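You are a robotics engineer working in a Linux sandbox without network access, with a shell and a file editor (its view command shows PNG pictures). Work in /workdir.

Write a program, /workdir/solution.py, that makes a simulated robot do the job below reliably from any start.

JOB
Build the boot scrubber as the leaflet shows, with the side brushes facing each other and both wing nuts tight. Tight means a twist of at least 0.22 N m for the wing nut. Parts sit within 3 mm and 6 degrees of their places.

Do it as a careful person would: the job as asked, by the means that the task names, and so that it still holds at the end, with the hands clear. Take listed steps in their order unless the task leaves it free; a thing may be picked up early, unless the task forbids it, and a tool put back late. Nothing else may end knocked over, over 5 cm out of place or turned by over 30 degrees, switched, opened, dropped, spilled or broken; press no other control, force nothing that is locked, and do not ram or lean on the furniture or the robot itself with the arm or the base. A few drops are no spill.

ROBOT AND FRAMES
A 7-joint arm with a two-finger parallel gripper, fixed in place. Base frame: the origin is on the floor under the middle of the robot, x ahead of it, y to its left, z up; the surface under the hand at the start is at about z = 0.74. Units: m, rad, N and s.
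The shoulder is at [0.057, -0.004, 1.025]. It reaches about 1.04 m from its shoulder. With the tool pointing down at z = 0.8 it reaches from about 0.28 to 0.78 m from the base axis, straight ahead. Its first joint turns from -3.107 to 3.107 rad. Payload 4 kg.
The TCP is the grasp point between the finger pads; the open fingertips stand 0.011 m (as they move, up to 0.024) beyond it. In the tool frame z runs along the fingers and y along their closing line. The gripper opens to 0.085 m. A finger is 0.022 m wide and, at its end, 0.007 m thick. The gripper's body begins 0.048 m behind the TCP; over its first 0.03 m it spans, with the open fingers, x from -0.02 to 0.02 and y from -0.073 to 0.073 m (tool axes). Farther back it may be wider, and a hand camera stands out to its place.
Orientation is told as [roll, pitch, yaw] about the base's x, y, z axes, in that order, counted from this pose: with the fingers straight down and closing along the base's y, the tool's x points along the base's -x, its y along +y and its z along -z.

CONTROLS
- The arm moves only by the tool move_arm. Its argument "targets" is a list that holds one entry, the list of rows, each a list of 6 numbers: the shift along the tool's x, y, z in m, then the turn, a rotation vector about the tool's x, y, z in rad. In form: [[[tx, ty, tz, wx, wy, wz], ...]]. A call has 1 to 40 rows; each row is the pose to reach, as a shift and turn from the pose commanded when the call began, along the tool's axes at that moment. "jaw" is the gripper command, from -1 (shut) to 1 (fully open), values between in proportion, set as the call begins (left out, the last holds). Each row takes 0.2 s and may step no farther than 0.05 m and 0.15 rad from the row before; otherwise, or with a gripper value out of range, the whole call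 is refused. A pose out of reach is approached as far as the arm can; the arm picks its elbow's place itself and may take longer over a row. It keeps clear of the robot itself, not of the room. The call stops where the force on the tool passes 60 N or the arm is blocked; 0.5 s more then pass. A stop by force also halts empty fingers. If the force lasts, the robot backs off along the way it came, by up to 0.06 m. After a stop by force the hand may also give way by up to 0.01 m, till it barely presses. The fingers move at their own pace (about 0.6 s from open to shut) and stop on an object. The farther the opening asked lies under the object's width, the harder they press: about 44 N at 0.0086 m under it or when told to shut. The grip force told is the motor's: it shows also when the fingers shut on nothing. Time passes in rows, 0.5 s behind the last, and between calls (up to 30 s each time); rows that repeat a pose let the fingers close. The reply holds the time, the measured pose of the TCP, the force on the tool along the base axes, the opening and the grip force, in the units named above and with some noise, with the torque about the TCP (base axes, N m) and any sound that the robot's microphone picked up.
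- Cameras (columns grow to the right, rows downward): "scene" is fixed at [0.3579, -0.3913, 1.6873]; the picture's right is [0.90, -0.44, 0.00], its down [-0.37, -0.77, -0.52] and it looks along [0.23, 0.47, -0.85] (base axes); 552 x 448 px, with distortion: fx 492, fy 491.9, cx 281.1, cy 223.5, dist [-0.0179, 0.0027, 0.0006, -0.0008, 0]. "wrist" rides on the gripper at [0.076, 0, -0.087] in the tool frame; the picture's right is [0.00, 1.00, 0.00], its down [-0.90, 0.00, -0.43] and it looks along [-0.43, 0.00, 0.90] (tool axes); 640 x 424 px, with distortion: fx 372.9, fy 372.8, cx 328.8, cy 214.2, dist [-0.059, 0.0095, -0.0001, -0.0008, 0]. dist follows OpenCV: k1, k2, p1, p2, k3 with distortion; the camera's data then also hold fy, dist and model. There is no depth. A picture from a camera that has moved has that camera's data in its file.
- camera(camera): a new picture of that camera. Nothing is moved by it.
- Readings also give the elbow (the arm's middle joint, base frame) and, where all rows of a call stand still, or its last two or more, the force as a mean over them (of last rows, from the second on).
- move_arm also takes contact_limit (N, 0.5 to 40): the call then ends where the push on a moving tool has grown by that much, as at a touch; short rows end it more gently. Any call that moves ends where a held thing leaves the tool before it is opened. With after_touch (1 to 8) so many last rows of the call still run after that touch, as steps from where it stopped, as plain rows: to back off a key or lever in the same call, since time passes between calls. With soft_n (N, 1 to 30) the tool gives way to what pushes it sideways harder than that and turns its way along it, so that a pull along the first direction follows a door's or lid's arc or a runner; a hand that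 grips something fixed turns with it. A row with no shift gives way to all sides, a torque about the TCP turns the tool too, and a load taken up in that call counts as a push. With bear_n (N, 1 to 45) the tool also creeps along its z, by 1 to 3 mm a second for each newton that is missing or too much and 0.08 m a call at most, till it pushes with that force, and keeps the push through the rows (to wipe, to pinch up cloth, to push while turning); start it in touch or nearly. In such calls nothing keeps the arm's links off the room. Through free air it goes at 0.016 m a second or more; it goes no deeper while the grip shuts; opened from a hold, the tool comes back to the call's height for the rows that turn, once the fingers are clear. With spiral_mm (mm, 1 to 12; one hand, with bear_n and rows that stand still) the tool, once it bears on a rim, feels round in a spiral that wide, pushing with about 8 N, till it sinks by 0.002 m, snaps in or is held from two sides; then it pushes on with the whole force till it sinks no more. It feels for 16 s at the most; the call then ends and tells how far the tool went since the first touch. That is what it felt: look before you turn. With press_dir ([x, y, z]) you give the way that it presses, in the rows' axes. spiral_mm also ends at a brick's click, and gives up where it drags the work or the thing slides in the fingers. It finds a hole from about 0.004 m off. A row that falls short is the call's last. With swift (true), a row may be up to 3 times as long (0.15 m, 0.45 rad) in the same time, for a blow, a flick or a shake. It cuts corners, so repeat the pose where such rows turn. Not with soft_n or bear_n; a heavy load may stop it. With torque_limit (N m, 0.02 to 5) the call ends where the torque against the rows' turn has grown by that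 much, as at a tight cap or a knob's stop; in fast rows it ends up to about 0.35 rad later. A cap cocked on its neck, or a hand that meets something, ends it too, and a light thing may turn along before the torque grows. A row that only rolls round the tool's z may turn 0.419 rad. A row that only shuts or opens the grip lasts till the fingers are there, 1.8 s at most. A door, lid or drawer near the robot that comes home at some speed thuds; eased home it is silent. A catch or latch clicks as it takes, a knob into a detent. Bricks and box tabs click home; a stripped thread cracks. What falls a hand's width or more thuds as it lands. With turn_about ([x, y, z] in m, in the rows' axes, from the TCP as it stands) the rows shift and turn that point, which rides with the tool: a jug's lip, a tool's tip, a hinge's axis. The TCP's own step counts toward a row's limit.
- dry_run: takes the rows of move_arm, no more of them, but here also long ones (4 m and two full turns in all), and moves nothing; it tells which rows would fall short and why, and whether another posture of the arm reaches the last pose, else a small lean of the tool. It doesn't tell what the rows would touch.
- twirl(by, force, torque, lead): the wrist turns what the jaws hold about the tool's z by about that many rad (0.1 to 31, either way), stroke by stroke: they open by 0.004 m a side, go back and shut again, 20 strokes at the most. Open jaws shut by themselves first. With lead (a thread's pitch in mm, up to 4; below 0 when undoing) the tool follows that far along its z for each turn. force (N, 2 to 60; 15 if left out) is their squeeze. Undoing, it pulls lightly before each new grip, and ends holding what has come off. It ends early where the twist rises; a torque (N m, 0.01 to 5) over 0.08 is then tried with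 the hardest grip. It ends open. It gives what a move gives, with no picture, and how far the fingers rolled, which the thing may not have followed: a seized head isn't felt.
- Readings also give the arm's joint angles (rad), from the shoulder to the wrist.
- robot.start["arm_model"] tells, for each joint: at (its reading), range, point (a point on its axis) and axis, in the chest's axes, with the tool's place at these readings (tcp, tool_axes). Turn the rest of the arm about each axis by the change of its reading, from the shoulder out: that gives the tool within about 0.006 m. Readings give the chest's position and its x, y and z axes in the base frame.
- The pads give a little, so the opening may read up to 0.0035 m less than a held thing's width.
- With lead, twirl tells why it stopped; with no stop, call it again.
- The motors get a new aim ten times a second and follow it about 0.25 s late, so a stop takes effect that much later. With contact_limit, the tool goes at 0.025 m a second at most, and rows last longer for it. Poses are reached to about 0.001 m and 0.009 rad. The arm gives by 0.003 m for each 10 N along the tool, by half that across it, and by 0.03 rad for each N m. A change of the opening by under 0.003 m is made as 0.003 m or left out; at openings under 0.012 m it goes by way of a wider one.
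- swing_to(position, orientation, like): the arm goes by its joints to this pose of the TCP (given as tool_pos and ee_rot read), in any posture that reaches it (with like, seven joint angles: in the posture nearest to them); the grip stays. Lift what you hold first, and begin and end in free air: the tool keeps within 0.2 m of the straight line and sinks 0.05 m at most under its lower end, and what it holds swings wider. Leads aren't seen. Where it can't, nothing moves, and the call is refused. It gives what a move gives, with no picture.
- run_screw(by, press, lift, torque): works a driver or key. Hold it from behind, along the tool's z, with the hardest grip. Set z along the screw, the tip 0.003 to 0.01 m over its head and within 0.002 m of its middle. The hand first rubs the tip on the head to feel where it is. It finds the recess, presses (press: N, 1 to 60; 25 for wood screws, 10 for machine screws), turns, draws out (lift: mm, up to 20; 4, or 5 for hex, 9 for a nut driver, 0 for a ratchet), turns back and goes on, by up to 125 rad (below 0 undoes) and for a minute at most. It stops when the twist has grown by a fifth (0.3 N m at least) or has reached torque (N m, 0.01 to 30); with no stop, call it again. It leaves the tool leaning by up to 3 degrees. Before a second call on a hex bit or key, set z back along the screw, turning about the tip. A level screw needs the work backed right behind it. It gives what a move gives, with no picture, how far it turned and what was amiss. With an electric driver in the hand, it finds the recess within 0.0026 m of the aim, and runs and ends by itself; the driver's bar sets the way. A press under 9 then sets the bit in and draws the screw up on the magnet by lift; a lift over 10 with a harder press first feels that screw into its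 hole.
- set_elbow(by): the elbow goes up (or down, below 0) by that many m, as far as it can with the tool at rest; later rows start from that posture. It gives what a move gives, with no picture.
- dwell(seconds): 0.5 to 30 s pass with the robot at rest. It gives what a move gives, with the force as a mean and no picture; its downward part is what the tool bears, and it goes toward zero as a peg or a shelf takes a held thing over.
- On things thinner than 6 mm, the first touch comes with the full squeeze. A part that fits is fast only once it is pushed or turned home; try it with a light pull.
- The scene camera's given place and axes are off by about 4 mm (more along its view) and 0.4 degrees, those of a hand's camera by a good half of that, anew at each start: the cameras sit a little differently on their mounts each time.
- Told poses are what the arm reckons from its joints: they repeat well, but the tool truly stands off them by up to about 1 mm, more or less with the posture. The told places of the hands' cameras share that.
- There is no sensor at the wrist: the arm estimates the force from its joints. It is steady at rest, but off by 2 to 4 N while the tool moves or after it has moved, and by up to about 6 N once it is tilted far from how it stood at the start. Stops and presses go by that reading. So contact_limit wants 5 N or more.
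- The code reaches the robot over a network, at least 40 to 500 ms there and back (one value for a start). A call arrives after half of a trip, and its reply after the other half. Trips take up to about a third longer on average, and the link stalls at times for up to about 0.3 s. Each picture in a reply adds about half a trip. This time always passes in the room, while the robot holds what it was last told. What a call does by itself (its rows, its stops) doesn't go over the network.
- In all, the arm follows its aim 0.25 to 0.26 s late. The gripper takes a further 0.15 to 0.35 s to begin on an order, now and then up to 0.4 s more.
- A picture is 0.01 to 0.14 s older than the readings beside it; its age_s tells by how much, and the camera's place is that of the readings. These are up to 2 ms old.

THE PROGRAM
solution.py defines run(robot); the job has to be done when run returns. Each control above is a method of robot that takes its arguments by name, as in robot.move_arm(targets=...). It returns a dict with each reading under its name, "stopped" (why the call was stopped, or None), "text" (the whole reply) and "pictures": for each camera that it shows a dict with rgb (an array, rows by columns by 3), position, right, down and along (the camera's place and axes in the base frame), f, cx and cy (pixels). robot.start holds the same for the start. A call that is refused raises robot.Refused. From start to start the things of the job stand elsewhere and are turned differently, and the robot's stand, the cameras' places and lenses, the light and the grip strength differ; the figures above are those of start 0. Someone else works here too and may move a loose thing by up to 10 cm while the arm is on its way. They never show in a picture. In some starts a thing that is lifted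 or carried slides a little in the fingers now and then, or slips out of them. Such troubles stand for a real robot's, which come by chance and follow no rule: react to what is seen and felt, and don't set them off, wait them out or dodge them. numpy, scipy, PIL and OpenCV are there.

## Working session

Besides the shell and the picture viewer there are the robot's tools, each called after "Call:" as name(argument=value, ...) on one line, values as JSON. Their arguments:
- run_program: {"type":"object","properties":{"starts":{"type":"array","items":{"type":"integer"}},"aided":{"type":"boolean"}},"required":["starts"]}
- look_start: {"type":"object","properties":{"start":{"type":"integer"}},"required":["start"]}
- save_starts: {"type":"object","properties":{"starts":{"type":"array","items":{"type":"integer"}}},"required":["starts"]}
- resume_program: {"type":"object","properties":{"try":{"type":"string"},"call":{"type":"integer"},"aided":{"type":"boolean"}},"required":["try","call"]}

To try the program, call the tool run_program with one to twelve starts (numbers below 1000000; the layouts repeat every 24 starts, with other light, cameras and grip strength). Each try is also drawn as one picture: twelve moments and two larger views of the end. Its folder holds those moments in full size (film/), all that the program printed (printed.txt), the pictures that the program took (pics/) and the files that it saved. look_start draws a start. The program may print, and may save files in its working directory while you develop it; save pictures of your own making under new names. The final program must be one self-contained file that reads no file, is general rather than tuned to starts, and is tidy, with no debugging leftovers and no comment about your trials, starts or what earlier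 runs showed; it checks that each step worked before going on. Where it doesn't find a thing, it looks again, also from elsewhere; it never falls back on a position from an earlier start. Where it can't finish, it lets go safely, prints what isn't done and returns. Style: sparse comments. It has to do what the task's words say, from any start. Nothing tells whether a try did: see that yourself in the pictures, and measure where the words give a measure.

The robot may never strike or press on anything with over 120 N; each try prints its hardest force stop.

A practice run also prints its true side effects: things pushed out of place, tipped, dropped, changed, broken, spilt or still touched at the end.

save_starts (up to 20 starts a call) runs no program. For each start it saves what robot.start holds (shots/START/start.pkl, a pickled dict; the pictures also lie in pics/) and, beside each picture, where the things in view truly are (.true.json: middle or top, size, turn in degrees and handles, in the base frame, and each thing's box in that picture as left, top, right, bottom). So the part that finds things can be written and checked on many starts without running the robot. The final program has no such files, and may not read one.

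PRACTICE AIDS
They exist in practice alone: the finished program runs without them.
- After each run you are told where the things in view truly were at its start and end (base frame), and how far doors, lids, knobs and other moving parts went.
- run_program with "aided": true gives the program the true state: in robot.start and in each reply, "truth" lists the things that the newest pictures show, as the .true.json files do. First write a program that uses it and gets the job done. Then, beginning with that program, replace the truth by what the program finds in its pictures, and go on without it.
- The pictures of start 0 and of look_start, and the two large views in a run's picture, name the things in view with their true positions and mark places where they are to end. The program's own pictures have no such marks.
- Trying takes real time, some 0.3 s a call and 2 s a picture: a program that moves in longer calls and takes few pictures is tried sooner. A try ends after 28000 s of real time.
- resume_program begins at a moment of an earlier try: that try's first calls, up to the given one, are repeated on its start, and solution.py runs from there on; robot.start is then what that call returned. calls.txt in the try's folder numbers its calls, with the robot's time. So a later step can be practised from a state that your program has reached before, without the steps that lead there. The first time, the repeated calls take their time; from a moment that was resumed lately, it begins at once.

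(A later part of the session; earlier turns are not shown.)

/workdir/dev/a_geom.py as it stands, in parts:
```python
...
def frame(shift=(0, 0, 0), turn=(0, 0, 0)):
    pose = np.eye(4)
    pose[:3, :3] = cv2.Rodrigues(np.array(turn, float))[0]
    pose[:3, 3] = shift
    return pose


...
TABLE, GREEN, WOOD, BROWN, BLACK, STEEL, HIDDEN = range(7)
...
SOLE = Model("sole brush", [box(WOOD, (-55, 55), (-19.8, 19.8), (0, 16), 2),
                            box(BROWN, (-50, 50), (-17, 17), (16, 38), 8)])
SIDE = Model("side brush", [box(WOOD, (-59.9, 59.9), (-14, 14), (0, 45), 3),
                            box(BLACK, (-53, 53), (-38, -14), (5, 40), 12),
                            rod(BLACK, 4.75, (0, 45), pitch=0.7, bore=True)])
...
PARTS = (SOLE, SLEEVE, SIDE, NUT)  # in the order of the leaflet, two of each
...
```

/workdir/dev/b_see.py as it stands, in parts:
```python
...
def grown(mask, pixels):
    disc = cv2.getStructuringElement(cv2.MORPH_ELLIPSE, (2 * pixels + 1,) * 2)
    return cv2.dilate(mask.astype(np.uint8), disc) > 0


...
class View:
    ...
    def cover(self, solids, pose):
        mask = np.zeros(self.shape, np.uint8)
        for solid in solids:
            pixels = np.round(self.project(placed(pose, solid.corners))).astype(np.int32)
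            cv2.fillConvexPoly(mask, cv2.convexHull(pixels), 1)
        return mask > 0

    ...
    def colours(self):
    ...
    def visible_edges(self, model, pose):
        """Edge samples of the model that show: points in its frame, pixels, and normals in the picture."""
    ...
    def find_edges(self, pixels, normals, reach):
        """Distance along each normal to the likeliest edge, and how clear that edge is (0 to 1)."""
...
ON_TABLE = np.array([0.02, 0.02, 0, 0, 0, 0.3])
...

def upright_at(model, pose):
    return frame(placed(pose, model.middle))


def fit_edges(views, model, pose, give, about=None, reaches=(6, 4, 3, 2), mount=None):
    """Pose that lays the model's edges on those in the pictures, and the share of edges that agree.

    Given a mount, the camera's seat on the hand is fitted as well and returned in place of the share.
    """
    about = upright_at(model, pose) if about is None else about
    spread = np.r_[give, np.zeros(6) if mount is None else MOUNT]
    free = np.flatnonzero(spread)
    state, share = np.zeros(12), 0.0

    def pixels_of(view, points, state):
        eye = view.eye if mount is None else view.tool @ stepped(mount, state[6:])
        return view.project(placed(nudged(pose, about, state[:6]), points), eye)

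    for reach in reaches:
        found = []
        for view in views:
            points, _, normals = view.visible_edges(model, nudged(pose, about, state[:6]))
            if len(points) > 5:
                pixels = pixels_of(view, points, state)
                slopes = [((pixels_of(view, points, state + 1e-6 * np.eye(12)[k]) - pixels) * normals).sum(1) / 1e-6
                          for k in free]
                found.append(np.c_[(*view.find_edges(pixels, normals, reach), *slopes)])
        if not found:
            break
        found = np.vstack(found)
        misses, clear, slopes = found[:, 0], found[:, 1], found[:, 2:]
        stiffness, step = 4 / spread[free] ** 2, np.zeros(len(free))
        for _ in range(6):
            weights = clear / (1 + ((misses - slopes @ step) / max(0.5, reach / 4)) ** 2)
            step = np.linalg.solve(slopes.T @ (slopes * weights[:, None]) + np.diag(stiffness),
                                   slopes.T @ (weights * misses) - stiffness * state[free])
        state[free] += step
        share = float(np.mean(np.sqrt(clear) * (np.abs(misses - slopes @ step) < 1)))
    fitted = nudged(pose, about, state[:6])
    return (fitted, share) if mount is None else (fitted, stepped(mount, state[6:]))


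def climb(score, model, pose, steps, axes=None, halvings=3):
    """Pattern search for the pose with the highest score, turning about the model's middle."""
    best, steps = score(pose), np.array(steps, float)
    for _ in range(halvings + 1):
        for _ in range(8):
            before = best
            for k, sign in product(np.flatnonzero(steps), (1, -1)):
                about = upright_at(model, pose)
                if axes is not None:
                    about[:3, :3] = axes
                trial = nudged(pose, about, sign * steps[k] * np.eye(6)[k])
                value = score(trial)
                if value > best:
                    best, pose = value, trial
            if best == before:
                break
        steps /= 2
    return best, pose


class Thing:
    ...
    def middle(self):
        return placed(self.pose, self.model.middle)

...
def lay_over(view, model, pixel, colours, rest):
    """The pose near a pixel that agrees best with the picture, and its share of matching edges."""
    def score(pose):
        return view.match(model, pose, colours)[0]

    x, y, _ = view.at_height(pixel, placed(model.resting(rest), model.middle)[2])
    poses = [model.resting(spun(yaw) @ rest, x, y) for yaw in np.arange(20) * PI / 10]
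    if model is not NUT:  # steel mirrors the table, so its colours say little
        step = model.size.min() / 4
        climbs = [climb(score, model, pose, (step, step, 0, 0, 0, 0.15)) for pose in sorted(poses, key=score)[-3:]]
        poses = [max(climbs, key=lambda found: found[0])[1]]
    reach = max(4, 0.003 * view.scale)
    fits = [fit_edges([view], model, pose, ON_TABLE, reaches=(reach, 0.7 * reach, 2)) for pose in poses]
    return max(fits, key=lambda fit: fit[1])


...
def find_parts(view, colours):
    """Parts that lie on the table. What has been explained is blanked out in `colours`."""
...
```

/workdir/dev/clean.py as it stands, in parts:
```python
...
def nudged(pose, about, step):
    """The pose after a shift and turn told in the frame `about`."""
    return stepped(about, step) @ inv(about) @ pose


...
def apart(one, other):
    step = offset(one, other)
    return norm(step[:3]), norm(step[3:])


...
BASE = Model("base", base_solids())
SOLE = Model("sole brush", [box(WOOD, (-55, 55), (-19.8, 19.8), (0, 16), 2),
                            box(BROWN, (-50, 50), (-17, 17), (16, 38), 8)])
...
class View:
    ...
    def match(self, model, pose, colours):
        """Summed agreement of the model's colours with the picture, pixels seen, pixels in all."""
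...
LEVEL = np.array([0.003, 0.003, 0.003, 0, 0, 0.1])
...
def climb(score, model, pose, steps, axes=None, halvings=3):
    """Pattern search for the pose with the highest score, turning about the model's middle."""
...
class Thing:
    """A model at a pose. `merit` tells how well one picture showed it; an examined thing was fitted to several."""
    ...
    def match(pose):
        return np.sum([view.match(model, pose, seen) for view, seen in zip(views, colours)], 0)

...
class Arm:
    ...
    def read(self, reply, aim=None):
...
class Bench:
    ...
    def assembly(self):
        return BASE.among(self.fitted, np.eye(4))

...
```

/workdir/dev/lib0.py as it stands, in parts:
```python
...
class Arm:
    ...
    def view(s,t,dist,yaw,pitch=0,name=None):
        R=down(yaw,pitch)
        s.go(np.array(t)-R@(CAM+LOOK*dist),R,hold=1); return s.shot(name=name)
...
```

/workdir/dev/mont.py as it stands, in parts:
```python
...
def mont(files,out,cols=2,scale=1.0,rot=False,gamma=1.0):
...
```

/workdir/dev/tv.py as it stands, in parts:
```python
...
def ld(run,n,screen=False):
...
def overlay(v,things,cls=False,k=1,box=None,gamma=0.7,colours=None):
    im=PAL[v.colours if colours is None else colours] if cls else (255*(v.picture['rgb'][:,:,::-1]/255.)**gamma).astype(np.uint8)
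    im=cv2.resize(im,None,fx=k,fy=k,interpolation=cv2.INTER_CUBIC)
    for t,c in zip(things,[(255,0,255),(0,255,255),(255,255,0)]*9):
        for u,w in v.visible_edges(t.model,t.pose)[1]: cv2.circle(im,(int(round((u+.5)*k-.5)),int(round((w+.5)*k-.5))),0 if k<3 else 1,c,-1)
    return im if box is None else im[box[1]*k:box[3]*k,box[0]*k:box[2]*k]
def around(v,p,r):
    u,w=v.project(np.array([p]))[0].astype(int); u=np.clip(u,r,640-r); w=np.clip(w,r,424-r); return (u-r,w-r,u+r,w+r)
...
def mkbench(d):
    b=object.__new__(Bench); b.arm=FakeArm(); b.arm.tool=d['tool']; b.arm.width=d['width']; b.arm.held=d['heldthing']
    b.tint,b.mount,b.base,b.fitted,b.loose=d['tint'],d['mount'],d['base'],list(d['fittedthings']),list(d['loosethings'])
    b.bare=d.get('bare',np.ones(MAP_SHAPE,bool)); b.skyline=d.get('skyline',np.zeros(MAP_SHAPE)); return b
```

```bash
cd /workdir/dev; cat > t9.py <<'EOF'
# benchmark of single-view part finding against truth
from tv import *
import glob,collections
def job(f):
    run,n=f.split('/')[-2],int(f.split('/')[-1][1:-4])
    v,d=ld(run,n)
    if d['held'] or d['base'] is None or n<10 or not d['truth']: return []
    b=mkbench(d); col=v.colours.copy(); col[grown(v.cover(b.assembly.solids,b.base),4)]=HIDDEN
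    out=[]; found=find_parts(v,col); close=v.eye[2,3]<1.03
    for t in found:
        c=[x for x in d['truth'] if t.model.name in x['name']]
        if not c: out.append((t.model.name,close,999,run,n)); continue
        x=min(c,key=lambda x:norm(t.middle-x['centre']))
        if x['tilt']<3: out.append((t.model.name,close,norm((t.middle-x['centre'])[:2])*1e3,run,n))
        else: out.append((t.model.name,close,-1,run,n))
    return out
if __name__=='__main__':
    from multiprocessing import Pool
    fs=sorted(f for p in sys.argv[1:] for f in glob.glob(f'/workdir/runs/{p}/v*.pkl'))
    R=sum(Pool(2).map(job,fs),[])
    for m in PARTS:
        for close in (True,False):
            e=np.array([r[2] for r in R if r[0]==m.name and r[1]==close]); g=e[(e>=0)&(e<30)]
            if len(g): print(m.name,'close' if close else 'far',len(g),np.round(np.percentile(g,[50,90,100]),1),'n>2.5',(g>2.5).sum(),'false',(e>=30).sum(),'tumbled',(e<0).sum())
    print([(r[0][:3],round(r[2],1),r[3][4:],r[4]) for r in R if r[1] and r[2]>3])
EOF
time python3 t9.py '016_*'
python3 - <<'EOF'
import re
s=open('/workdir/dev/b_see.py').read()
s=s.replace("""        poses = [max(climbs, key=lambda found: found[0])[1]]
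    reach = max(4, 0.003 * view.scale)
    fits = [fit_edges([view], model, pose, ON_TABLE, reaches=(reach, 0.7 * reach, 2)) for pose in poses]
""","""        best = max(climbs, key=lambda found: found[0])[1]
        poses = [best @ frame((along, 0, 0)) for along in np.linspace(-0.004, 0.004, 5)]
    reach = max(3, 0.002 * view.scale)
    fits = [fit_edges([view], model, pose, ON_TABLE, reaches=(1.5 * reach, reach, 2)) for pose in poses]
""")
open('/workdir/dev/b_see.py','w').write(s)
EOF
time python3 t9.py '016_*'
sed -i 's/box(BROWN, (-50, 50), (-17, 17), (16, 38), 8)/box(BROWN, (-50, 50), (-18, 18), (16, 38), 8)/; s/box(BLACK, (-53, 53), (-38, -14), (5, 40), 12)/box(BLACK, (-53, 53), (-38, -14), (2.5, 42.5), 12)/' a_geom.py; time python3 t9.py '016_*'
```

```text
sole brush close 46 [1.2 2.7 5.3] n>2.5 5 false 0 tumbled 0
sole brush far 35 [1.  2.  2.7] n>2.5 1 false 0 tumbled 0
riser sleeve close 48 [0.8 1.7 2.8] n>2.5 1 false 0 tumbled 0
riser sleeve far 77 [1.4 2.  2.4] n>2.5 0 false 0 tumbled 0
side brush close 63 [ 0.8  2.2 11. ] n>2.5 6 false 0 tumbled 0
side brush far 15 [0.9 1.2 1.5] n>2.5 0 false 0 tumbled 0
wing nut close 75 [0.8 1.4 6.8] n>2.5 2 false 0 tumbled 0
wing nut far 84 [0.8 2.6 5.8] n>2.5 9 false 0 tumbled 0
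[('sol', np.float64(4.7), 'start0', 21), ('sid', np.float64(5.3), 'start0', 32), ('win', np.float64(3.7), 'start12', 21), ('sid', np.float64(9.4), 'start12', 24), ('sid', np.float64(11.0), 'start18', 27), ('sol', np.float64(3.2), 'start20', 10), ('sol', np.float64(5.3), 'start20', 14), ('sol', np.float64(3.2), 'start21', 14), ('win', np.float64(6.8), 'start4', 10), ('sid', np.float64(7.9), 'start4', 25), ('sid', np.float64(7.1), 'start4', 27), ('sid', np.float64(9.0), 'start4', 43)]
sole brush close 47 [ 1.   2.5 10.1] n>2.5 5 false 0 tumbled 0
sole brush far 36 [1.  2.  2.7] n>2.5 1 false 0 tumbled 0
riser sleeve close 48 [0.8 1.7 2.8] n>2.5 1 false 0 tumbled 0
riser sleeve far 77 [1.4 2.  2.4] n>2.5 0 false 0 tumbled 0
side brush close 63 [0.7 1.7 7.6] n>2.5 2 false 0 tumbled 0
side brush far 15 [1.  1.2 1.5] n>2.5 0 false 0 tumbled 0
wing nut close 75 [0.8 1.4 7. ] n>2.5 2 false 0 tumbled 0
wing nut far 83 [0.8 2.1 5.9] n>2.5 8 false 0 tumbled 0
[('sol', np.float64(3.5), 'start0', 13), ('sol', np.float64(3.2), 'start0', 17), ('sol', np.float64(4.7), 'start0', 21), ('win', np.float64(3.7), 'start12', 21), ('sid', np.float64(3.8), 'start12', 24), ('sid', np.float64(7.6), 'start18', 27), ('sol', np.float64(10.1), 'start20', 14), ('win', np.float64(7.0), 'start4', 10)]
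sole brush close 45 [1.1 3.1 6.6] n>2.5 8 false 0 tumbled 0
sole brush far 36 [1.  1.9 4.5] n>2.5 2 false 0 tumbled 0
riser sleeve close 48 [0.8 1.7 2.8] n>2.5 1 false 0 tumbled 0
riser sleeve far 77 [1.4 2.  2.4] n>2.5 0 false 0 tumbled 0
side brush close 62 [ 0.7  1.7 21.1] n>2.5 3 false 0 tumbled 0
side brush far 15 [0.9 1.2 1.5] n>2.5 0 false 0 tumbled 0
wing nut close 75 [0.8 1.4 7. ] n>2.5 2 false 0 tumbled 0
wing nut far 83 [0.8 2.1 5.9] n>2.5 8 false 0 tumbled 0
[('sol', np.float64(5.8), 'start0', 21), ('win', np.float64(3.7), 'start12', 21), ('sid', np.float64(21.1), 'start12', 24), ('sid', np.float64(8.5), 'start16', 21), ('sol', np.float64(3.3), 'start18', 10), ('sid', np.float64(7.7), 'start18', 27), ('sol', np.float64(5.1), 'start20', 14), ('sol', np.float64(6.6), 'start21', 22), ('win', np.float64(7.0), 'start4', 10), ('sol', np.float64(3.2), 'start4', 27)]
real	0m42.319s
user	1m18.289s
sys	0m1.752s

real	0m51.543s
user	1m35.448s
sys	0m1.670s

real	0m50.955s
user	1m34.355s
sys	0m1.545s
```

```bash
cd /workdir/dev; cat > t8.py <<'EOF'
from tv import *
ims=[]
for a in sys.argv[1:]:
    run,n=a.split(':'); v,d=ld(run,int(n))
    b=mkbench(d); col=v.colours.copy(); col[grown(v.cover(b.assembly.solids,b.base),4)]=HIDDEN
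    ps=find_parts(v,col)
    def err(t): return min(norm(t.middle-x['centre']) for x in d['truth'] if t.model.name in x['name'])
    t=max(ps,key=err); box=around(v,t.middle,140)
    ims+=[overlay(v,[t],box=box),overlay(v,[t],cls=True,box=box)]
mont(ims,'/workdir/v/a.png',4)
EOF
python3 t8.py 016_start12:24 016_start18:27 016_start16:21 016_start0:21 016_start20:14 016_start21:22
```

```text
(no output)
```

View /workdir/v/a.png

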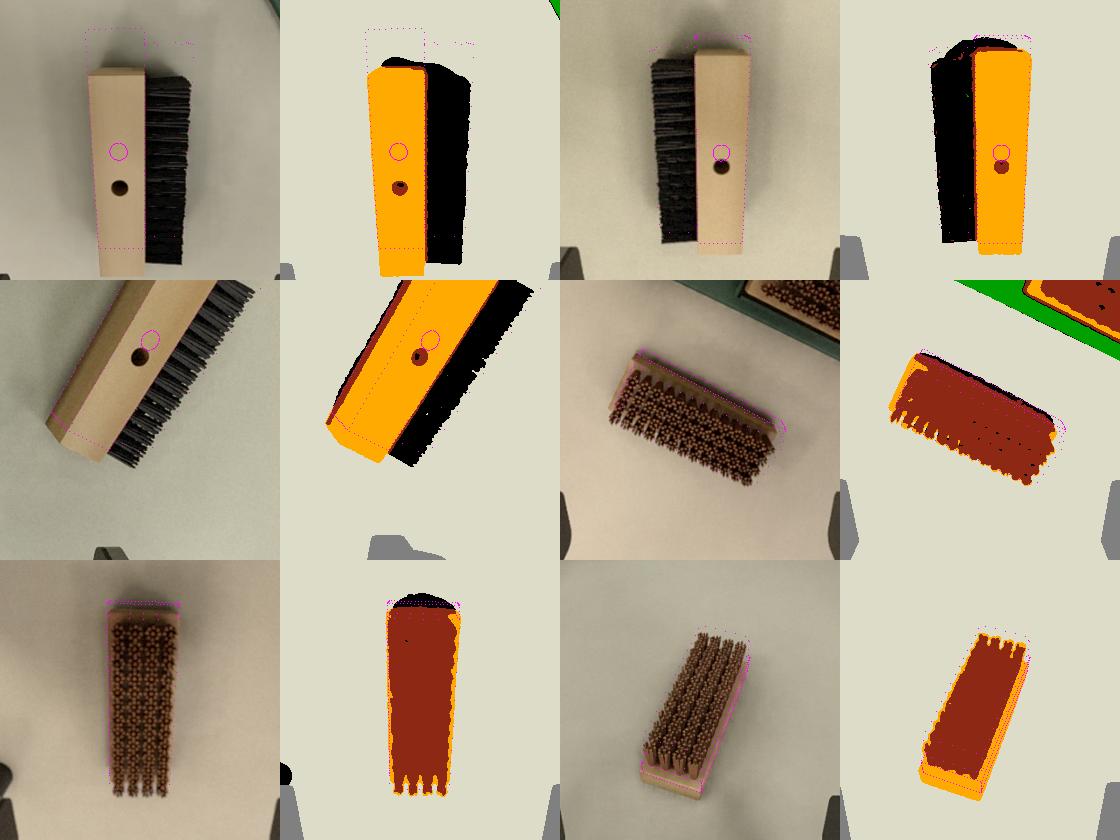

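```bash
cd /workdir/dev; python3 - <<'EOF'
s=open('/workdir/dev/b_see.py').read()
old=s[s.index("    for reach in reaches:\n        found = []"):s.index("        state[free] += step")]
new='''    for reach in reaches:
        found, damping = [], 0
        for view in views:
            points, _, normals = view.visible_edges(model, nudged(pose, about, state[:6]))
            if len(points) > 5:
                pixels = pixels_of(view, points, state)
                rates = np.array([pixels_of(view, points, state + 1e-6 * np.eye(12)[k]) - pixels for k in free]) / 1e-6
                found.append(np.c_[(*view.find_edges(pixels, normals, reach), *(rates * normals).sum(2))])
                damping += DAMP * np.einsum("ink,jnk->ij", rates, rates)  # keeps the model from gliding along its edges
        if not found:
            break
        found = np.vstack(found)
        misses, clear, slopes = found[:, 0], found[:, 1], found[:, 2:]
        stiffness, step = 4 / spread[free] ** 2, np.zeros(len(free))
        for _ in range(6):
            weights = clear / (1 + ((misses - slopes @ step) / max(0.5, reach / 4)) ** 2)
            step = np.linalg.solve(slopes.T @ (slopes * weights[:, None]) + damping + np.diag(stiffness),
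                                   slopes.T @ (weights * misses) - stiffness * state[free])
'''
s=s.replace(old,new).replace("def upright_at(","import os; DAMP=float(os.environ.get('DAMP',0.01))\ndef upright_at(")
open('/workdir/dev/b_see.py','w').write(s)
EOF
for d in 0.005 0.02; do DAMP=$d python3 t9.py '016_*' | sed 's/np.float64//g'; done
```

```text
sole brush close 44 [1.2 3.3 6.6] n>2.5 7 false 0 tumbled 0
sole brush far 36 [1.  1.9 4.5] n>2.5 2 false 0 tumbled 0
riser sleeve close 48 [0.8 1.8 2.8] n>2.5 1 false 0 tumbled 0
riser sleeve far 77 [1.4 2.  2.4] n>2.5 0 false 0 tumbled 0
side brush close 62 [ 0.7  1.7 20.7] n>2.5 3 false 0 tumbled 0
side brush far 15 [0.8 1.2 1.5] n>2.5 0 false 0 tumbled 0
wing nut close 74 [0.7 1.4 7.1] n>2.5 2 false 0 tumbled 0
wing nut far 83 [0.9 2.1 5.9] n>2.5 8 false 0 tumbled 0
[('sol', (6.1), 'start0', 17), ('sol', (5.8), 'start0', 21), ('win', (3.9), 'start12', 21), ('sid', (20.7), 'start12', 24), ('sid', (8.5), 'start16', 21), ('sol', (3.3), 'start18', 10), ('sid', (7.6), 'start18', 27), ('sol', (5.0), 'start20', 14), ('sol', (6.6), 'start21', 22), ('win', (7.1), 'start4', 10), ('sol', (3.1), 'start4', 17)]
sole brush close 44 [1.1 2.9 6.4] n>2.5 7 false 0 tumbled 0
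sole brush far 36 [1.  1.9 4.5] n>2.5 2 false 0 tumbled 0
riser sleeve close 48 [0.8 1.7 2.8] n>2.5 1 false 0 tumbled 0
riser sleeve far 77 [1.4 2.  2.4] n>2.5 0 false 0 tumbled 0
side brush close 62 [ 0.7  1.7 20.7] n>2.5 3 false 0 tumbled 0
side brush far 15 [0.9 1.2 1.6] n>2.5 0 false 0 tumbled 0
wing nut close 68 [0.8 1.5 7.4] n>2.5 2 false 0 tumbled 0
wing nut far 79 [0.9 2.3 5.6] n>2.5 8 false 0 tumbled 0
[('sol', (5.7), 'start0', 21), ('win', (4.3), 'start12', 21), ('sid', (20.7), 'start12', 24), ('sid', (8.8), 'start16', 21), ('sol', (3.3), 'start18', 10), ('sid', (7.5), 'start18', 27), ('sol', (5.0), 'start20', 14), ('sol', (6.4), 'start21', 22), ('win', (7.4), 'start4', 10)]
```

```bash
cd /workdir/dev; python3 - <<'EOF'
s=open('/workdir/dev/b_see.py').read()
old=s[s.index("    for reach in reaches:\n        found, damping"):s.index("        state[free] += step")]
new='''    for reach in reaches:
        found = []
        for view in views:
            points, _, normals = view.visible_edges(model, nudged(pose, about, state[:6]))
            if len(points) > 5:
                pixels = pixels_of(view, points, state)
                slopes = [((pixels_of(view, points, state + 1e-6 * np.eye(12)[k]) - pixels) * normals).sum(1) / 1e-6
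                          for k in free]
                found.append(np.c_[(*view.find_edges(pixels, normals, reach), *slopes)])
        if not found:
            break
        found = np.vstack(found)
        misses, clear, slopes = found[:, 0], found[:, 1], found[:, 2:]
        stiffness, step = 4 / spread[free] ** 2, np.zeros(len(free))
        for _ in range(6):
            weights = clear / (1 + ((misses - slopes @ step) / max(0.5, reach / 4)) ** 2)
            step = np.linalg.solve(slopes.T @ (slopes * weights[:, None]) + np.diag(stiffness),
                                   slopes.T @ (weights * misses) - stiffness * state[free])
'''
s=s.replace(old,new).replace("import os; DAMP=float(os.environ.get('DAMP',0.01))\n","")
s=s.replace('''"""Pattern search for the pose with the highest score, turning about the model's middle."""''','''"""Pattern search for the pose with the highest score, about the model's middle and along its axes or these."""''')
s=s.replace("""                about = upright_at(model, pose)
                if axes is not None:""","""                about = pose @ frame(model.middle)
                if axes is not None:""")
open('/workdir/dev/b_see.py','w').write(s)
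EOF
python3 t9.py '016_*' | sed 's/np.float64//g'; sed -i 's/np.linspace(-0.004, 0.004, 5)/(-0.002, 0, 0.002)/' b_see.py;  python3 t9.py '016_*' | sed 's/np.float64//g'; cat t5.py
```

```text
sole brush close 45 [1.1 3.1 6.6] n>2.5 7 false 0 tumbled 0
sole brush far 36 [1.  1.9 3. ] n>2.5 1 false 0 tumbled 0
riser sleeve close 48 [0.8 1.7 2.8] n>2.5 1 false 0 tumbled 0
riser sleeve far 77 [1.4 2.  2.4] n>2.5 0 false 0 tumbled 0
side brush close 62 [0.7 1.3 1.8] n>2.5 0 false 0 tumbled 0
side brush far 15 [0.8 1.2 1.5] n>2.5 0 false 0 tumbled 0
wing nut close 75 [0.8 1.4 7. ] n>2.5 2 false 0 tumbled 0
wing nut far 83 [0.8 2.1 5.9] n>2.5 8 false 0 tumbled 0
[('sol', (6.2), 'start0', 17), ('sol', (6.0), 'start0', 21), ('win', (3.7), 'start12', 21), ('sol', (3.3), 'start18', 10), ('sol', (6.6), 'start21', 22), ('win', (7.0), 'start4', 10), ('sol', (3.7), 'start4', 32)]
sole brush close 45 [1.1 3.  4.7] n>2.5 7 false 0 tumbled 0
sole brush far 36 [1.  1.9 3. ] n>2.5 1 false 0 tumbled 0
riser sleeve close 48 [0.8 1.7 2.8] n>2.5 1 false 0 tumbled 0
riser sleeve far 77 [1.4 2.  2.4] n>2.5 0 false 0 tumbled 0
side brush close 62 [0.7 1.3 1.8] n>2.5 0 false 0 tumbled 0
side brush far 15 [0.8 1.2 1.5] n>2.5 0 false 0 tumbled 0
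wing nut close 75 [0.8 1.4 7. ] n>2.5 2 false 0 tumbled 0
wing nut far 83 [0.8 2.1 5.9] n>2.5 8 false 0 tumbled 0
[('sol', (3.1), 'start0', 17), ('sol', (4.7), 'start0', 21), ('win', (3.7), 'start12', 21), ('sol', (3.3), 'start18', 10), ('win', (7.0), 'start4', 10), ('sol', (3.1), 'start4', 29), ('sol', (3.7), 'start4', 32)]
from tv import *
def job(c):
    vs=[ld(c['run'],n) for n in range(c['first']+1,c['last']+1)]; d=vs[0][1]; vs=[v for v,_ in vs]
    known=[Thing(BASE,d['base'])]+[t for t in d['loosethings'] if not t.examined]; out=''
    for m in (c['model'],*[m for m in (SOLE,SIDE,SLEEVE,NUT) if m is not c['model']]):
        t=fit_anyhow(vs,m,c['at'],known)
        if m is c['model']: out+=f"{m.name[:4]} {int(c['tilt'])} {t and np.round((t.middle-c['centre'])*1e3).astype(int)} {t and round(np.degrees(np.arccos(np.clip(t.pose[2,2],-1,1))))} {np.round(DEBUG[-1],2)} {t and int(t.merit)}"
        elif t: out+=f" | {m.name[:4]} {np.round(DEBUG[-1],2)} {int(t.merit)} d{norm(t.middle-c['centre']):.3f}"
    return out
if __name__=='__main__':
    from multiprocessing import Pool
    for i,o in enumerate(Pool(2).map(job,cases())): print(i,o)
```

```bash
cd /workdir/runs; for s in 21 15 16 4; do echo == $s; grep -m1 -B4 -A22 'SETBACK' 016_start$s/log.txt | grep -E 'PLAN|SETB|EXAM|DRAWN|BASE|SEARCH' | cut -c1-220; done; grep -E 'DRAWN|CAL' 016_start21/log.txt; sed -n '/^\[375\]/,/^\[392\]/p' 016_start0/log.txt | cut -c1-170
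```

```text
== 21
[53] PLAN spot [0.54, 0.57, 0.78, -0.99, 0.1, -1.67] sole brush [893.7, 433.1, 740.0] yaw 153.0 tilt 0.0 m26 err [-0.3, -0.9, 0.0] tyaw -27.0 ttilt 0 polar [0.91, 0.53, 0.79, -0.6, -0.8, -0.65] w 34.0 open 0.085 0.3s
[56] SETBACK the fingers did not close on what they should have
[67] EXAMINE [915.4, 428.2, 760.0] [[0.69, 0.83, 1.0]] ['sole brush [897.4, 436.7, 741.1] yaw -22.6 tilt 0.0 m31069x err [0.4, -0.3, 1.1] tyaw -23.0 ttilt 0'] 4s
[67] SEARCHED sole brush ['sole brush [897.4, 436.7, 741.1] yaw -22.6 tilt 0.0 m27962x err [0.4, -0.3, 1.1] tyaw -23.0 ttilt 0']
[67] PLAN spot [0.54, 0.52, 0.78, -1.0, 0.05, -1.62] sole brush [897.4, 436.7, 741.1] yaw -22.6 tilt 0.0 m27962x err [0.4, -0.3, 1.1] tyaw -23.0 ttilt 0 polar [0.93, 0.5, 0.79, -0.52, -0.86, -0.54] w 34.0 open 0.085 0.3s
[70] PLAN spot [0.54, 0.52, 0.78, -1.0, 0.05, -1.62] sole brush [897.4, 436.7, 741.1] yaw -22.6 tilt 0.0 m0x err [0.4, -0.3, 1.1] tyaw -23.0 ttilt 0 polar [0.93, 0.5, 0.79, -0.52, -0.86, -0.54] w 34.0 open 0.085 0.3s
== 15
[278] PLAN seat riser sleeve [598.8, -128.8, 740.0] yaw -74.1 tilt 0.0 m36 err [-1.2, 0.2, 0.0] tyaw -176.0 ttilt 0 polar [0.55, -0.23, 0.79, 0.0, 0.0, 0.0] w 22.0 open 0.048 0.0s
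[281] SETBACK the fingers did not close on what they should have
[292] EXAMINE [589.8, -194.0, 760.0] [[0.9, 0.81, 0.94]] ['riser sleeve [589.8, -193.6, 740.6] yaw 112.3 tilt 0.0 m3879x err [-0.2, 0.4, 0.6] tyaw -176.0 ttilt 0'] 2s
[292] SEARCHED riser sleeve ['riser sleeve [589.8, -193.6, 740.6] yaw 112.3 tilt 0.0 m3491x err [-0.2, 0.4, 0.6] tyaw -176.0 ttilt 0']
[292] PLAN seat riser sleeve [589.8, -193.6, 740.6] yaw 112.3 tilt 0.0 m3491x err [-0.2, 0.4, 0.6] tyaw -176.0 ttilt 0 polar [0.56, -0.35, 0.79, 0.0, 0.0, 0.0] w 22.0 open 0.048 0.0s
[294] PLAN seat riser sleeve [589.8, -193.6, 740.6] yaw 112.3 tilt 0.0 m0x err [-0.2, 0.4, 0.6] tyaw -176.0 ttilt 0 polar [0.56, -0.35, 0.79, 0.0, 0.0, 0.0] w 22.0 open 0.048 0.0s
== 16
[22] PLAN seat sole brush [436.6, 117.3, 740.0] yaw 64.0 tilt 0.0 m30 err [-0.4, -0.7, 0.0] tyaw 64.0 ttilt 0 polar [0.39, 0.3, 0.77, 0.0, 0.0, 0.81] w 39.6 open 0.066 0.0s
[25] SETBACK the fingers did not close on what they should have
[36] EXAMINE [410.4, 208.1, 760.0] [[0.65, 0.78, 1.0]] ['sole brush [407.8, 207.1, 741.2] yaw -116.1 tilt 0.0 m26891x err [-0.2, 0.1, 1.2] tyaw 64.0 ttilt 0'] 3s
[36] SEARCHED sole brush ['sole brush [407.8, 207.1, 741.2] yaw -116.1 tilt 0.0 m24202x err [-0.2, 0.1, 1.2] tyaw 64.0 ttilt 0', 'sole brush [545.6, -186.8, 740.0] yaw 17.0 tilt 0.0 m23 err [-0.4, -1.8, 0.0] tyaw -163.0 
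[36] PLAN seat sole brush [407.8, 207.1, 741.2] yaw -116.1 tilt 0.0 m24202x err [-0.2, 0.1, 1.2] tyaw 64.0 ttilt 0 polar [0.4, 0.54, 0.77, 0.0, 0.0, 0.58] w 39.6 open 0.066 0.0s
[38] PLAN seat sole brush [407.8, 207.1, 741.2] yaw -116.1 tilt 0.0 m0x err [-0.2, 0.1, 1.2] tyaw 64.0 ttilt 0 polar [0.4, 0.54, 0.77, 0.0, 0.0, 0.58] w 39.6 open 0.066 0.0s
== 4
[66] EXAMINE [590.8, -150.3, 759.0] [[0.4, 0.79, 1.0]] [] 3s
[66] SETBACK the sole brush is no longer where it was
[77] EXAMINE [595.7, -148.6, 760.0] [[0.41, 0.81, 1.0]] [] 3s
[77] SEARCHED sole brush ['sole brush [592.1, -151.2, 740.0] yaw 23.5 tilt 0.0 m16 err [0.1, -1.2, 0.0] tyaw 22.0 ttilt 0', 'sole brush [637.1, 508.9, 740.0] yaw 76.7 tilt 0.0 m6 err [0.1, -1.1, 0.0] tyaw 77.0 ttilt 0']
[77] PLAN seat sole brush [592.1, -151.2, 740.0] yaw 23.5 tilt 0.0 m16 err [0.1, -1.2, 0.0] tyaw 22.0 ttilt 0 polar [0.55, -0.28, 0.77, 0.0, 0.0, 0.69] w 39.6 open 0.066 0.0s
[19] CAL [-2.7, -2.0, 0.1] [749.4, 101.6, 740.0] yaw -103.3 tilt 0.0 err [0.4, 0.6, 0.5] tyaw 77.0 ttilt 0
[29] DRAWN [-54.9, -14.8] [722.5, 97.1, 739.7] yaw -90.0 tilt 0.0
[39] DRAWN [-9.5, -2.7] [719.7, 96.4, 740.0] yaw -88.7 tilt 0.0
[375]    . dwel  {'seconds': 0.5} p [580.6, 102.1, 864.7] r [-0.002, 0.005, -2.435] F [5.6, 0.9, -0.2] Mz 0.1 w 0.0185 43.3 q [-0.22, 0.166, 0.986, 0.386]
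[376]    . move 1  p [580.9, 102.1, 864.7] r [-0.002, 0.002, -2.527] F [4.7, -0.9, -1.0] Mz 0.35 w 0.0175 43.9 q [-0.195, 0.148, 0.99, 0.309]
[377]    . dwel  {'seconds': 0.5} p [580.9, 102.2, 864.7] r [-0.004, 0.002, -2.531] F [4.4, -0.6, -1.1] Mz 0.2 w 0.0175 43.7 q [-0.194, 0.147, 0.99, 0.305]
[378]    . move 1  p [580.8, 102.0, 864.7] r [0.002, 0.004, -2.613] F [6.4, -1.8, -1.0] Mz 0.58 w 0.0179 44.1 q [-0.169, 0.133, 0.983, 0.232]
[379]    . dwel  {'seconds': 0.5} p [580.8, 102.0, 864.7] r [0.002, 0.003, -2.618] F [6.8, -1.6, -0.9] Mz 0.43 w 0.0179 43.8 q [-0.169, 0.133, 0.981, 0.229]
[379] TWIST 0.43
[380]    . move 1 {'jaw': 0.32} p [580.7, 102.0, 864.7] r [0.003, 0.003, -2.615] F [2.6, 1.2, -0.8] Mz 0.12 w 0.0556 0.0 q [-0.169, 0.133, 0.981, 0.23]
[381]    . dwel  {'seconds': 0.5} p [580.7, 102.0, 864.7] r [0.003, 0.003, -2.615] F [2.7, 1.1, -0.8] Mz 0.11 w 0.0556 0.0 q [-0.169, 0.133, 0.981, 0.23]
[382]    . move 1  p [579.6, 104.2, 864.5] r [-0.002, 0.0, -2.63] F [2.1, 1.2, -1.7] Mz 0.12 w 0.0556 0.0 q [-0.168, 0.127, 0.988, 0.216]
[383]    . move 1 {'jaw': -1.0} p [580.8, 101.9, 864.7] r [0.002, 0.002, -2.629] F [3.0, -0.2, -0.9] Mz 0.21 w 0.0179 43.8 q [-0.166, 0.129, 0.986, 0.22]
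[384]    . move 11 {'torque_limit': 0.5} p [580.5, 101.5, 864.7] r [0.003, 0.0, -2.787] F [0.8, 2.3, -1.1] Mz 0.02 w 0.0175 43.5 q [-0.122, 0.098, 0.986, 0.086] stopped i
[384] EXTRA stopped in row 3: the torque grew by the amount asked; the commanded pose is now the measured one
[385]    . dwel  {'seconds': 0.5} p [580.5, 101.5, 864.7] r [0.002, 0.0, -2.786] F [1.3, 2.9, -1.4] Mz 0.12 w 0.0175 43.9 q [-0.122, 0.098, 0.986, 0.089]
[386]    . move 1  p [580.5, 101.4, 864.6] r [0.002, 0.0, -2.867] F [1.0, 1.3, -0.3] Mz 0.63 w 0.0179 44.2 q [-0.101, 0.08, 0.986, 0.019]
[387]    . dwel  {'seconds': 0.5} p [580.5, 101.4, 864.6] r [0.002, 0.0, -2.874] F [0.0, 0.6, 0.5] Mz 0.31 w 0.0179 43.8 q [-0.099, 0.079, 0.986, 0.014]
[388]    . move 1  p [579.9, 101.4, 864.8] r [0.002, 0.0, -2.957] F [0.3, -1.5, -0.8] Mz 0.85 w 0.0189 43.5 q [-0.077, 0.063, 0.983, -0.054]
[389]    . dwel  {'seconds': 0.5} p [579.9, 101.4, 864.8] r [0.005, -0.002, -2.962] F [-0.8, -2.4, -0.4] Mz 0.71 w 0.0189 43.7 q [-0.075, 0.063, 0.988, -0.061]
[389] TWIST 0.71
[390]    . move 1 {'jaw': 0.32} p [579.8, 101.3, 864.9] r [0.005, -0.004, -2.96] F [1.8, 1.0, -1.2] Mz 0.03 w 0.0564 0.1 q [-0.075, 0.065, 0.988, -0.061]
[391]    . dwel  {'seconds': 0.5} p [579.8, 101.3, 864.8] r [0.005, -0.004, -2.96] F [1.9, 1.0, -1.4] Mz 0.03 w 0.0564 0.1 q [-0.075, 0.065, 0.988, -0.061]
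[392]    . move 3  p [581.2, 100.8, 920.5] r [-0.002, 0.002, -2.984] F [1.6, 1.3, -1.8] Mz -0.06 w 0.0564 0.1 q [-0.075, 0.047, 1.122, -0.068]
```

```bash
cd /workdir/runs; sed -n '/^\[54\]/,/^\[56\] SETB/p;/^\[71\]/,/^\[76\]/p' 016_start21/log.txt | cut -c1-170; grep -E '^\[(5[89]|6[0-6])\]   look' 016_start4/log.txt; cd ../dev; cat > t8.py <<'EOF'
from tv import *
vs=[ld('016_start4',n) for n in (17,18,19,20)]; d=vs[1][1]
t=[t for t in vs[0][1]['loosethings'] if t.model is SOLE and t.middle[1]<0][0]
p,s=fit_edges([v for v,_ in vs[1:]],SOLE,t.pose,LEVEL,reaches=(7,5,3,2)); print(s,Thing(SOLE,p).middle)
mont([overlay(v,[Thing(SOLE,p)],k=2,box=around(v,t.middle,120)) for v,_ in vs[:3]],'/workdir/v/a.png',3,0.9)
EOF
python3 t8.py
```

```text
[54]    . move 1 {'jaw': 1.0} p [766.7, 465.1, 835.4] r [0.0, 1.0, 3.021] F [-1.4, 0.7, 0.9] Mz 0.04 w 0.0851 0.2 q [0.88, 0.106, 0.548, -1.286]
[55]    . move 5 {'contact_limit': 12} p [842.2, 455.8, 786.6] r [0.0, 1.0, 3.021] F [-0.5, 0.9, 1.8] Mz 0.24 w 0.0851 0.0 q [0.846, 0.087, 0.691, -1.253]
[56]    . move 1 {'jaw': -1.0} p [842.5, 455.2, 786.6] r [0.0, 1.0, 3.021] F [-0.9, 1.2, 1.7] Mz 0.14 w 0.0396 21.5 q [0.848, 0.087, 0.689, -1.253]
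[56] SETBACK the fingers did not close on what they should have
[71]    . move 2 {'jaw': 1.0} p [797.9, 446.1, 836.2] r [-0.007, 0.998, 3.09] F [0.1, 1.1, 0.8] Mz 0.22 w 0.0851 0.0 q [0.291, 1.012, 0.548, -1.684]
[72]    . move 5 {'contact_limit': 12} p [873.6, 443.3, 788.1] r [-0.007, 1.0, 3.091] F [-1.1, -0.8, 1.1] Mz 0.22 w 0.0851 0.0 q [0.15, 0.901, 0.661, -1.377]
[73]    . move 1 {'jaw': -1.0} p [873.9, 443.7, 789.9] r [-0.007, 1.0, 3.091] F [-0.5, -1.2, 3.6] Mz 0.32 w 0.036 21.5 q [0.15, 0.899, 0.665, -1.372]
[74]    . move 26  p [530.2, 267.1, 837.0] r [-0.003, 0.998, 2.039] F [0.0, 0.8, 0.3] Mz -0.03 w 0.036 21.5 q [0.419, 0.525, 1.349, -2.229]
[75]    . move 3 {'contact_limit': 7} p [530.1, 267.2, 789.8] r [-0.005, 1.0, 2.039] F [-0.1, -0.4, 2.5] Mz -0.12 w 0.036 21.2 q [0.415, 0.51, 1.304, -2.274] stopped in r
[75] EXTRA stopped in row 3: the force on the tool changed by as much as was asked; the commanded pose now lies on the ro
[76]    . move 1 {'jaw': 0.18} p [530.1, 267.1, 789.8] r [-0.005, 1.0, 2.039] F [0.0, -0.3, 2.0] Mz -0.09 w 0.05 0.0 q [0.415, 0.51, 1.304, -2.274]
[58]   look 16 t 112
[60]   look 17 t 116
[62]   look 18 t 120
[64]   look 19 t 125
[66]   look 20 t 130
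0.41869543860520786 [ 0.59198777 -0.15003524  0.75894263]
```

View /workdir/v/a.png

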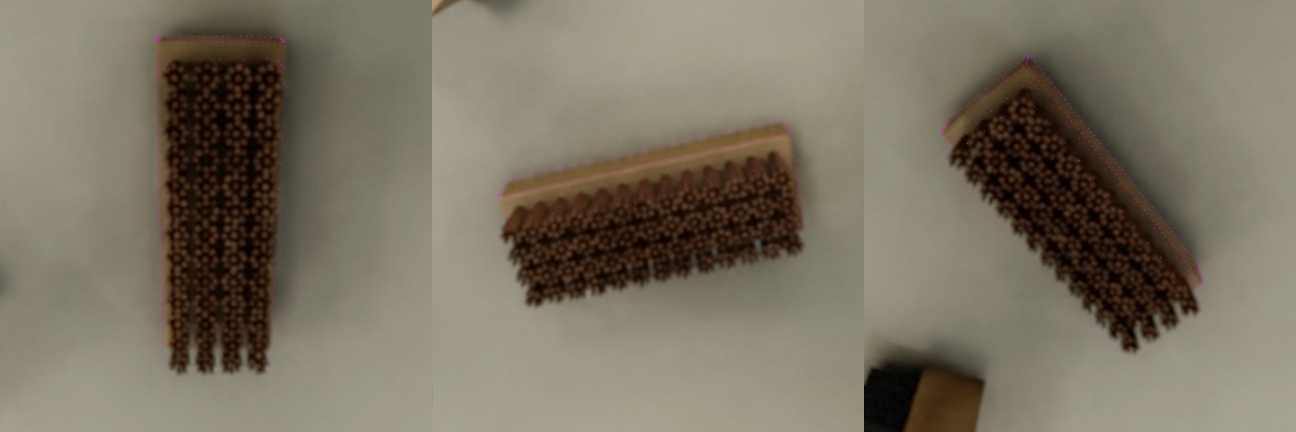

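```bash
cd /workdir/dev; cat > t8.py <<'EOF'
from tv import *
import glob
def job(f):
    run,n=f.split('/')[-2],int(f.split('/')[-1][1:-4])
    v,d=ld(run,n,True)
    if not d['held']: return None
    b=mkbench(d); a=b.assembly; out=[]
    for sh in ((0,0,0),(.012,0,0),(0,.012,0),(.08,0,0)):
        base=b.base@frame(sh)
        s0,seen,_=v.match(a,base,v.colours)
        s1,r=climb(lambda p:v.match(a,p,v.colours)[0],BASE,base,(0.016,0.016,0,0,0,0.12))
        out+=[apart(r,base)[0]*1e3,(s1-s0)/seen,s0/seen]
    return out
if __name__=='__main__':
    from multiprocessing import Pool
    R=np.array([r for r in Pool(2).map(job,sorted(glob.glob('/workdir/runs/016_*/v*.pkl'))) if r])
    np.set_printoptions(suppress=True,precision=2,linewidth=200); print(len(R)); print(np.percentile(R,[0,10,50,90,100],axis=0))
EOF
python3 t8.py
```

```text
67
[[  0.     0.     0.7    4.47   0.     0.18   8.     0.12   0.34  16.     0.01  -0.63]
 [  0.     0.     0.76  10.     0.07   0.47  10.     0.19   0.42  29.78   0.15  -0.43]
 [  2.     0.     0.81  12.     0.18   0.64  12.17   0.31   0.5   80.     0.88  -0.14]
 [  8.52   0.04   0.96  20.39   0.36   0.89  16.72   0.42   0.76  82.02   1.68   0.82]
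 [ 16.     0.06   0.98  64.     0.61   0.97  79.12   0.48   0.8  114.7    2.46   0.95]]
```

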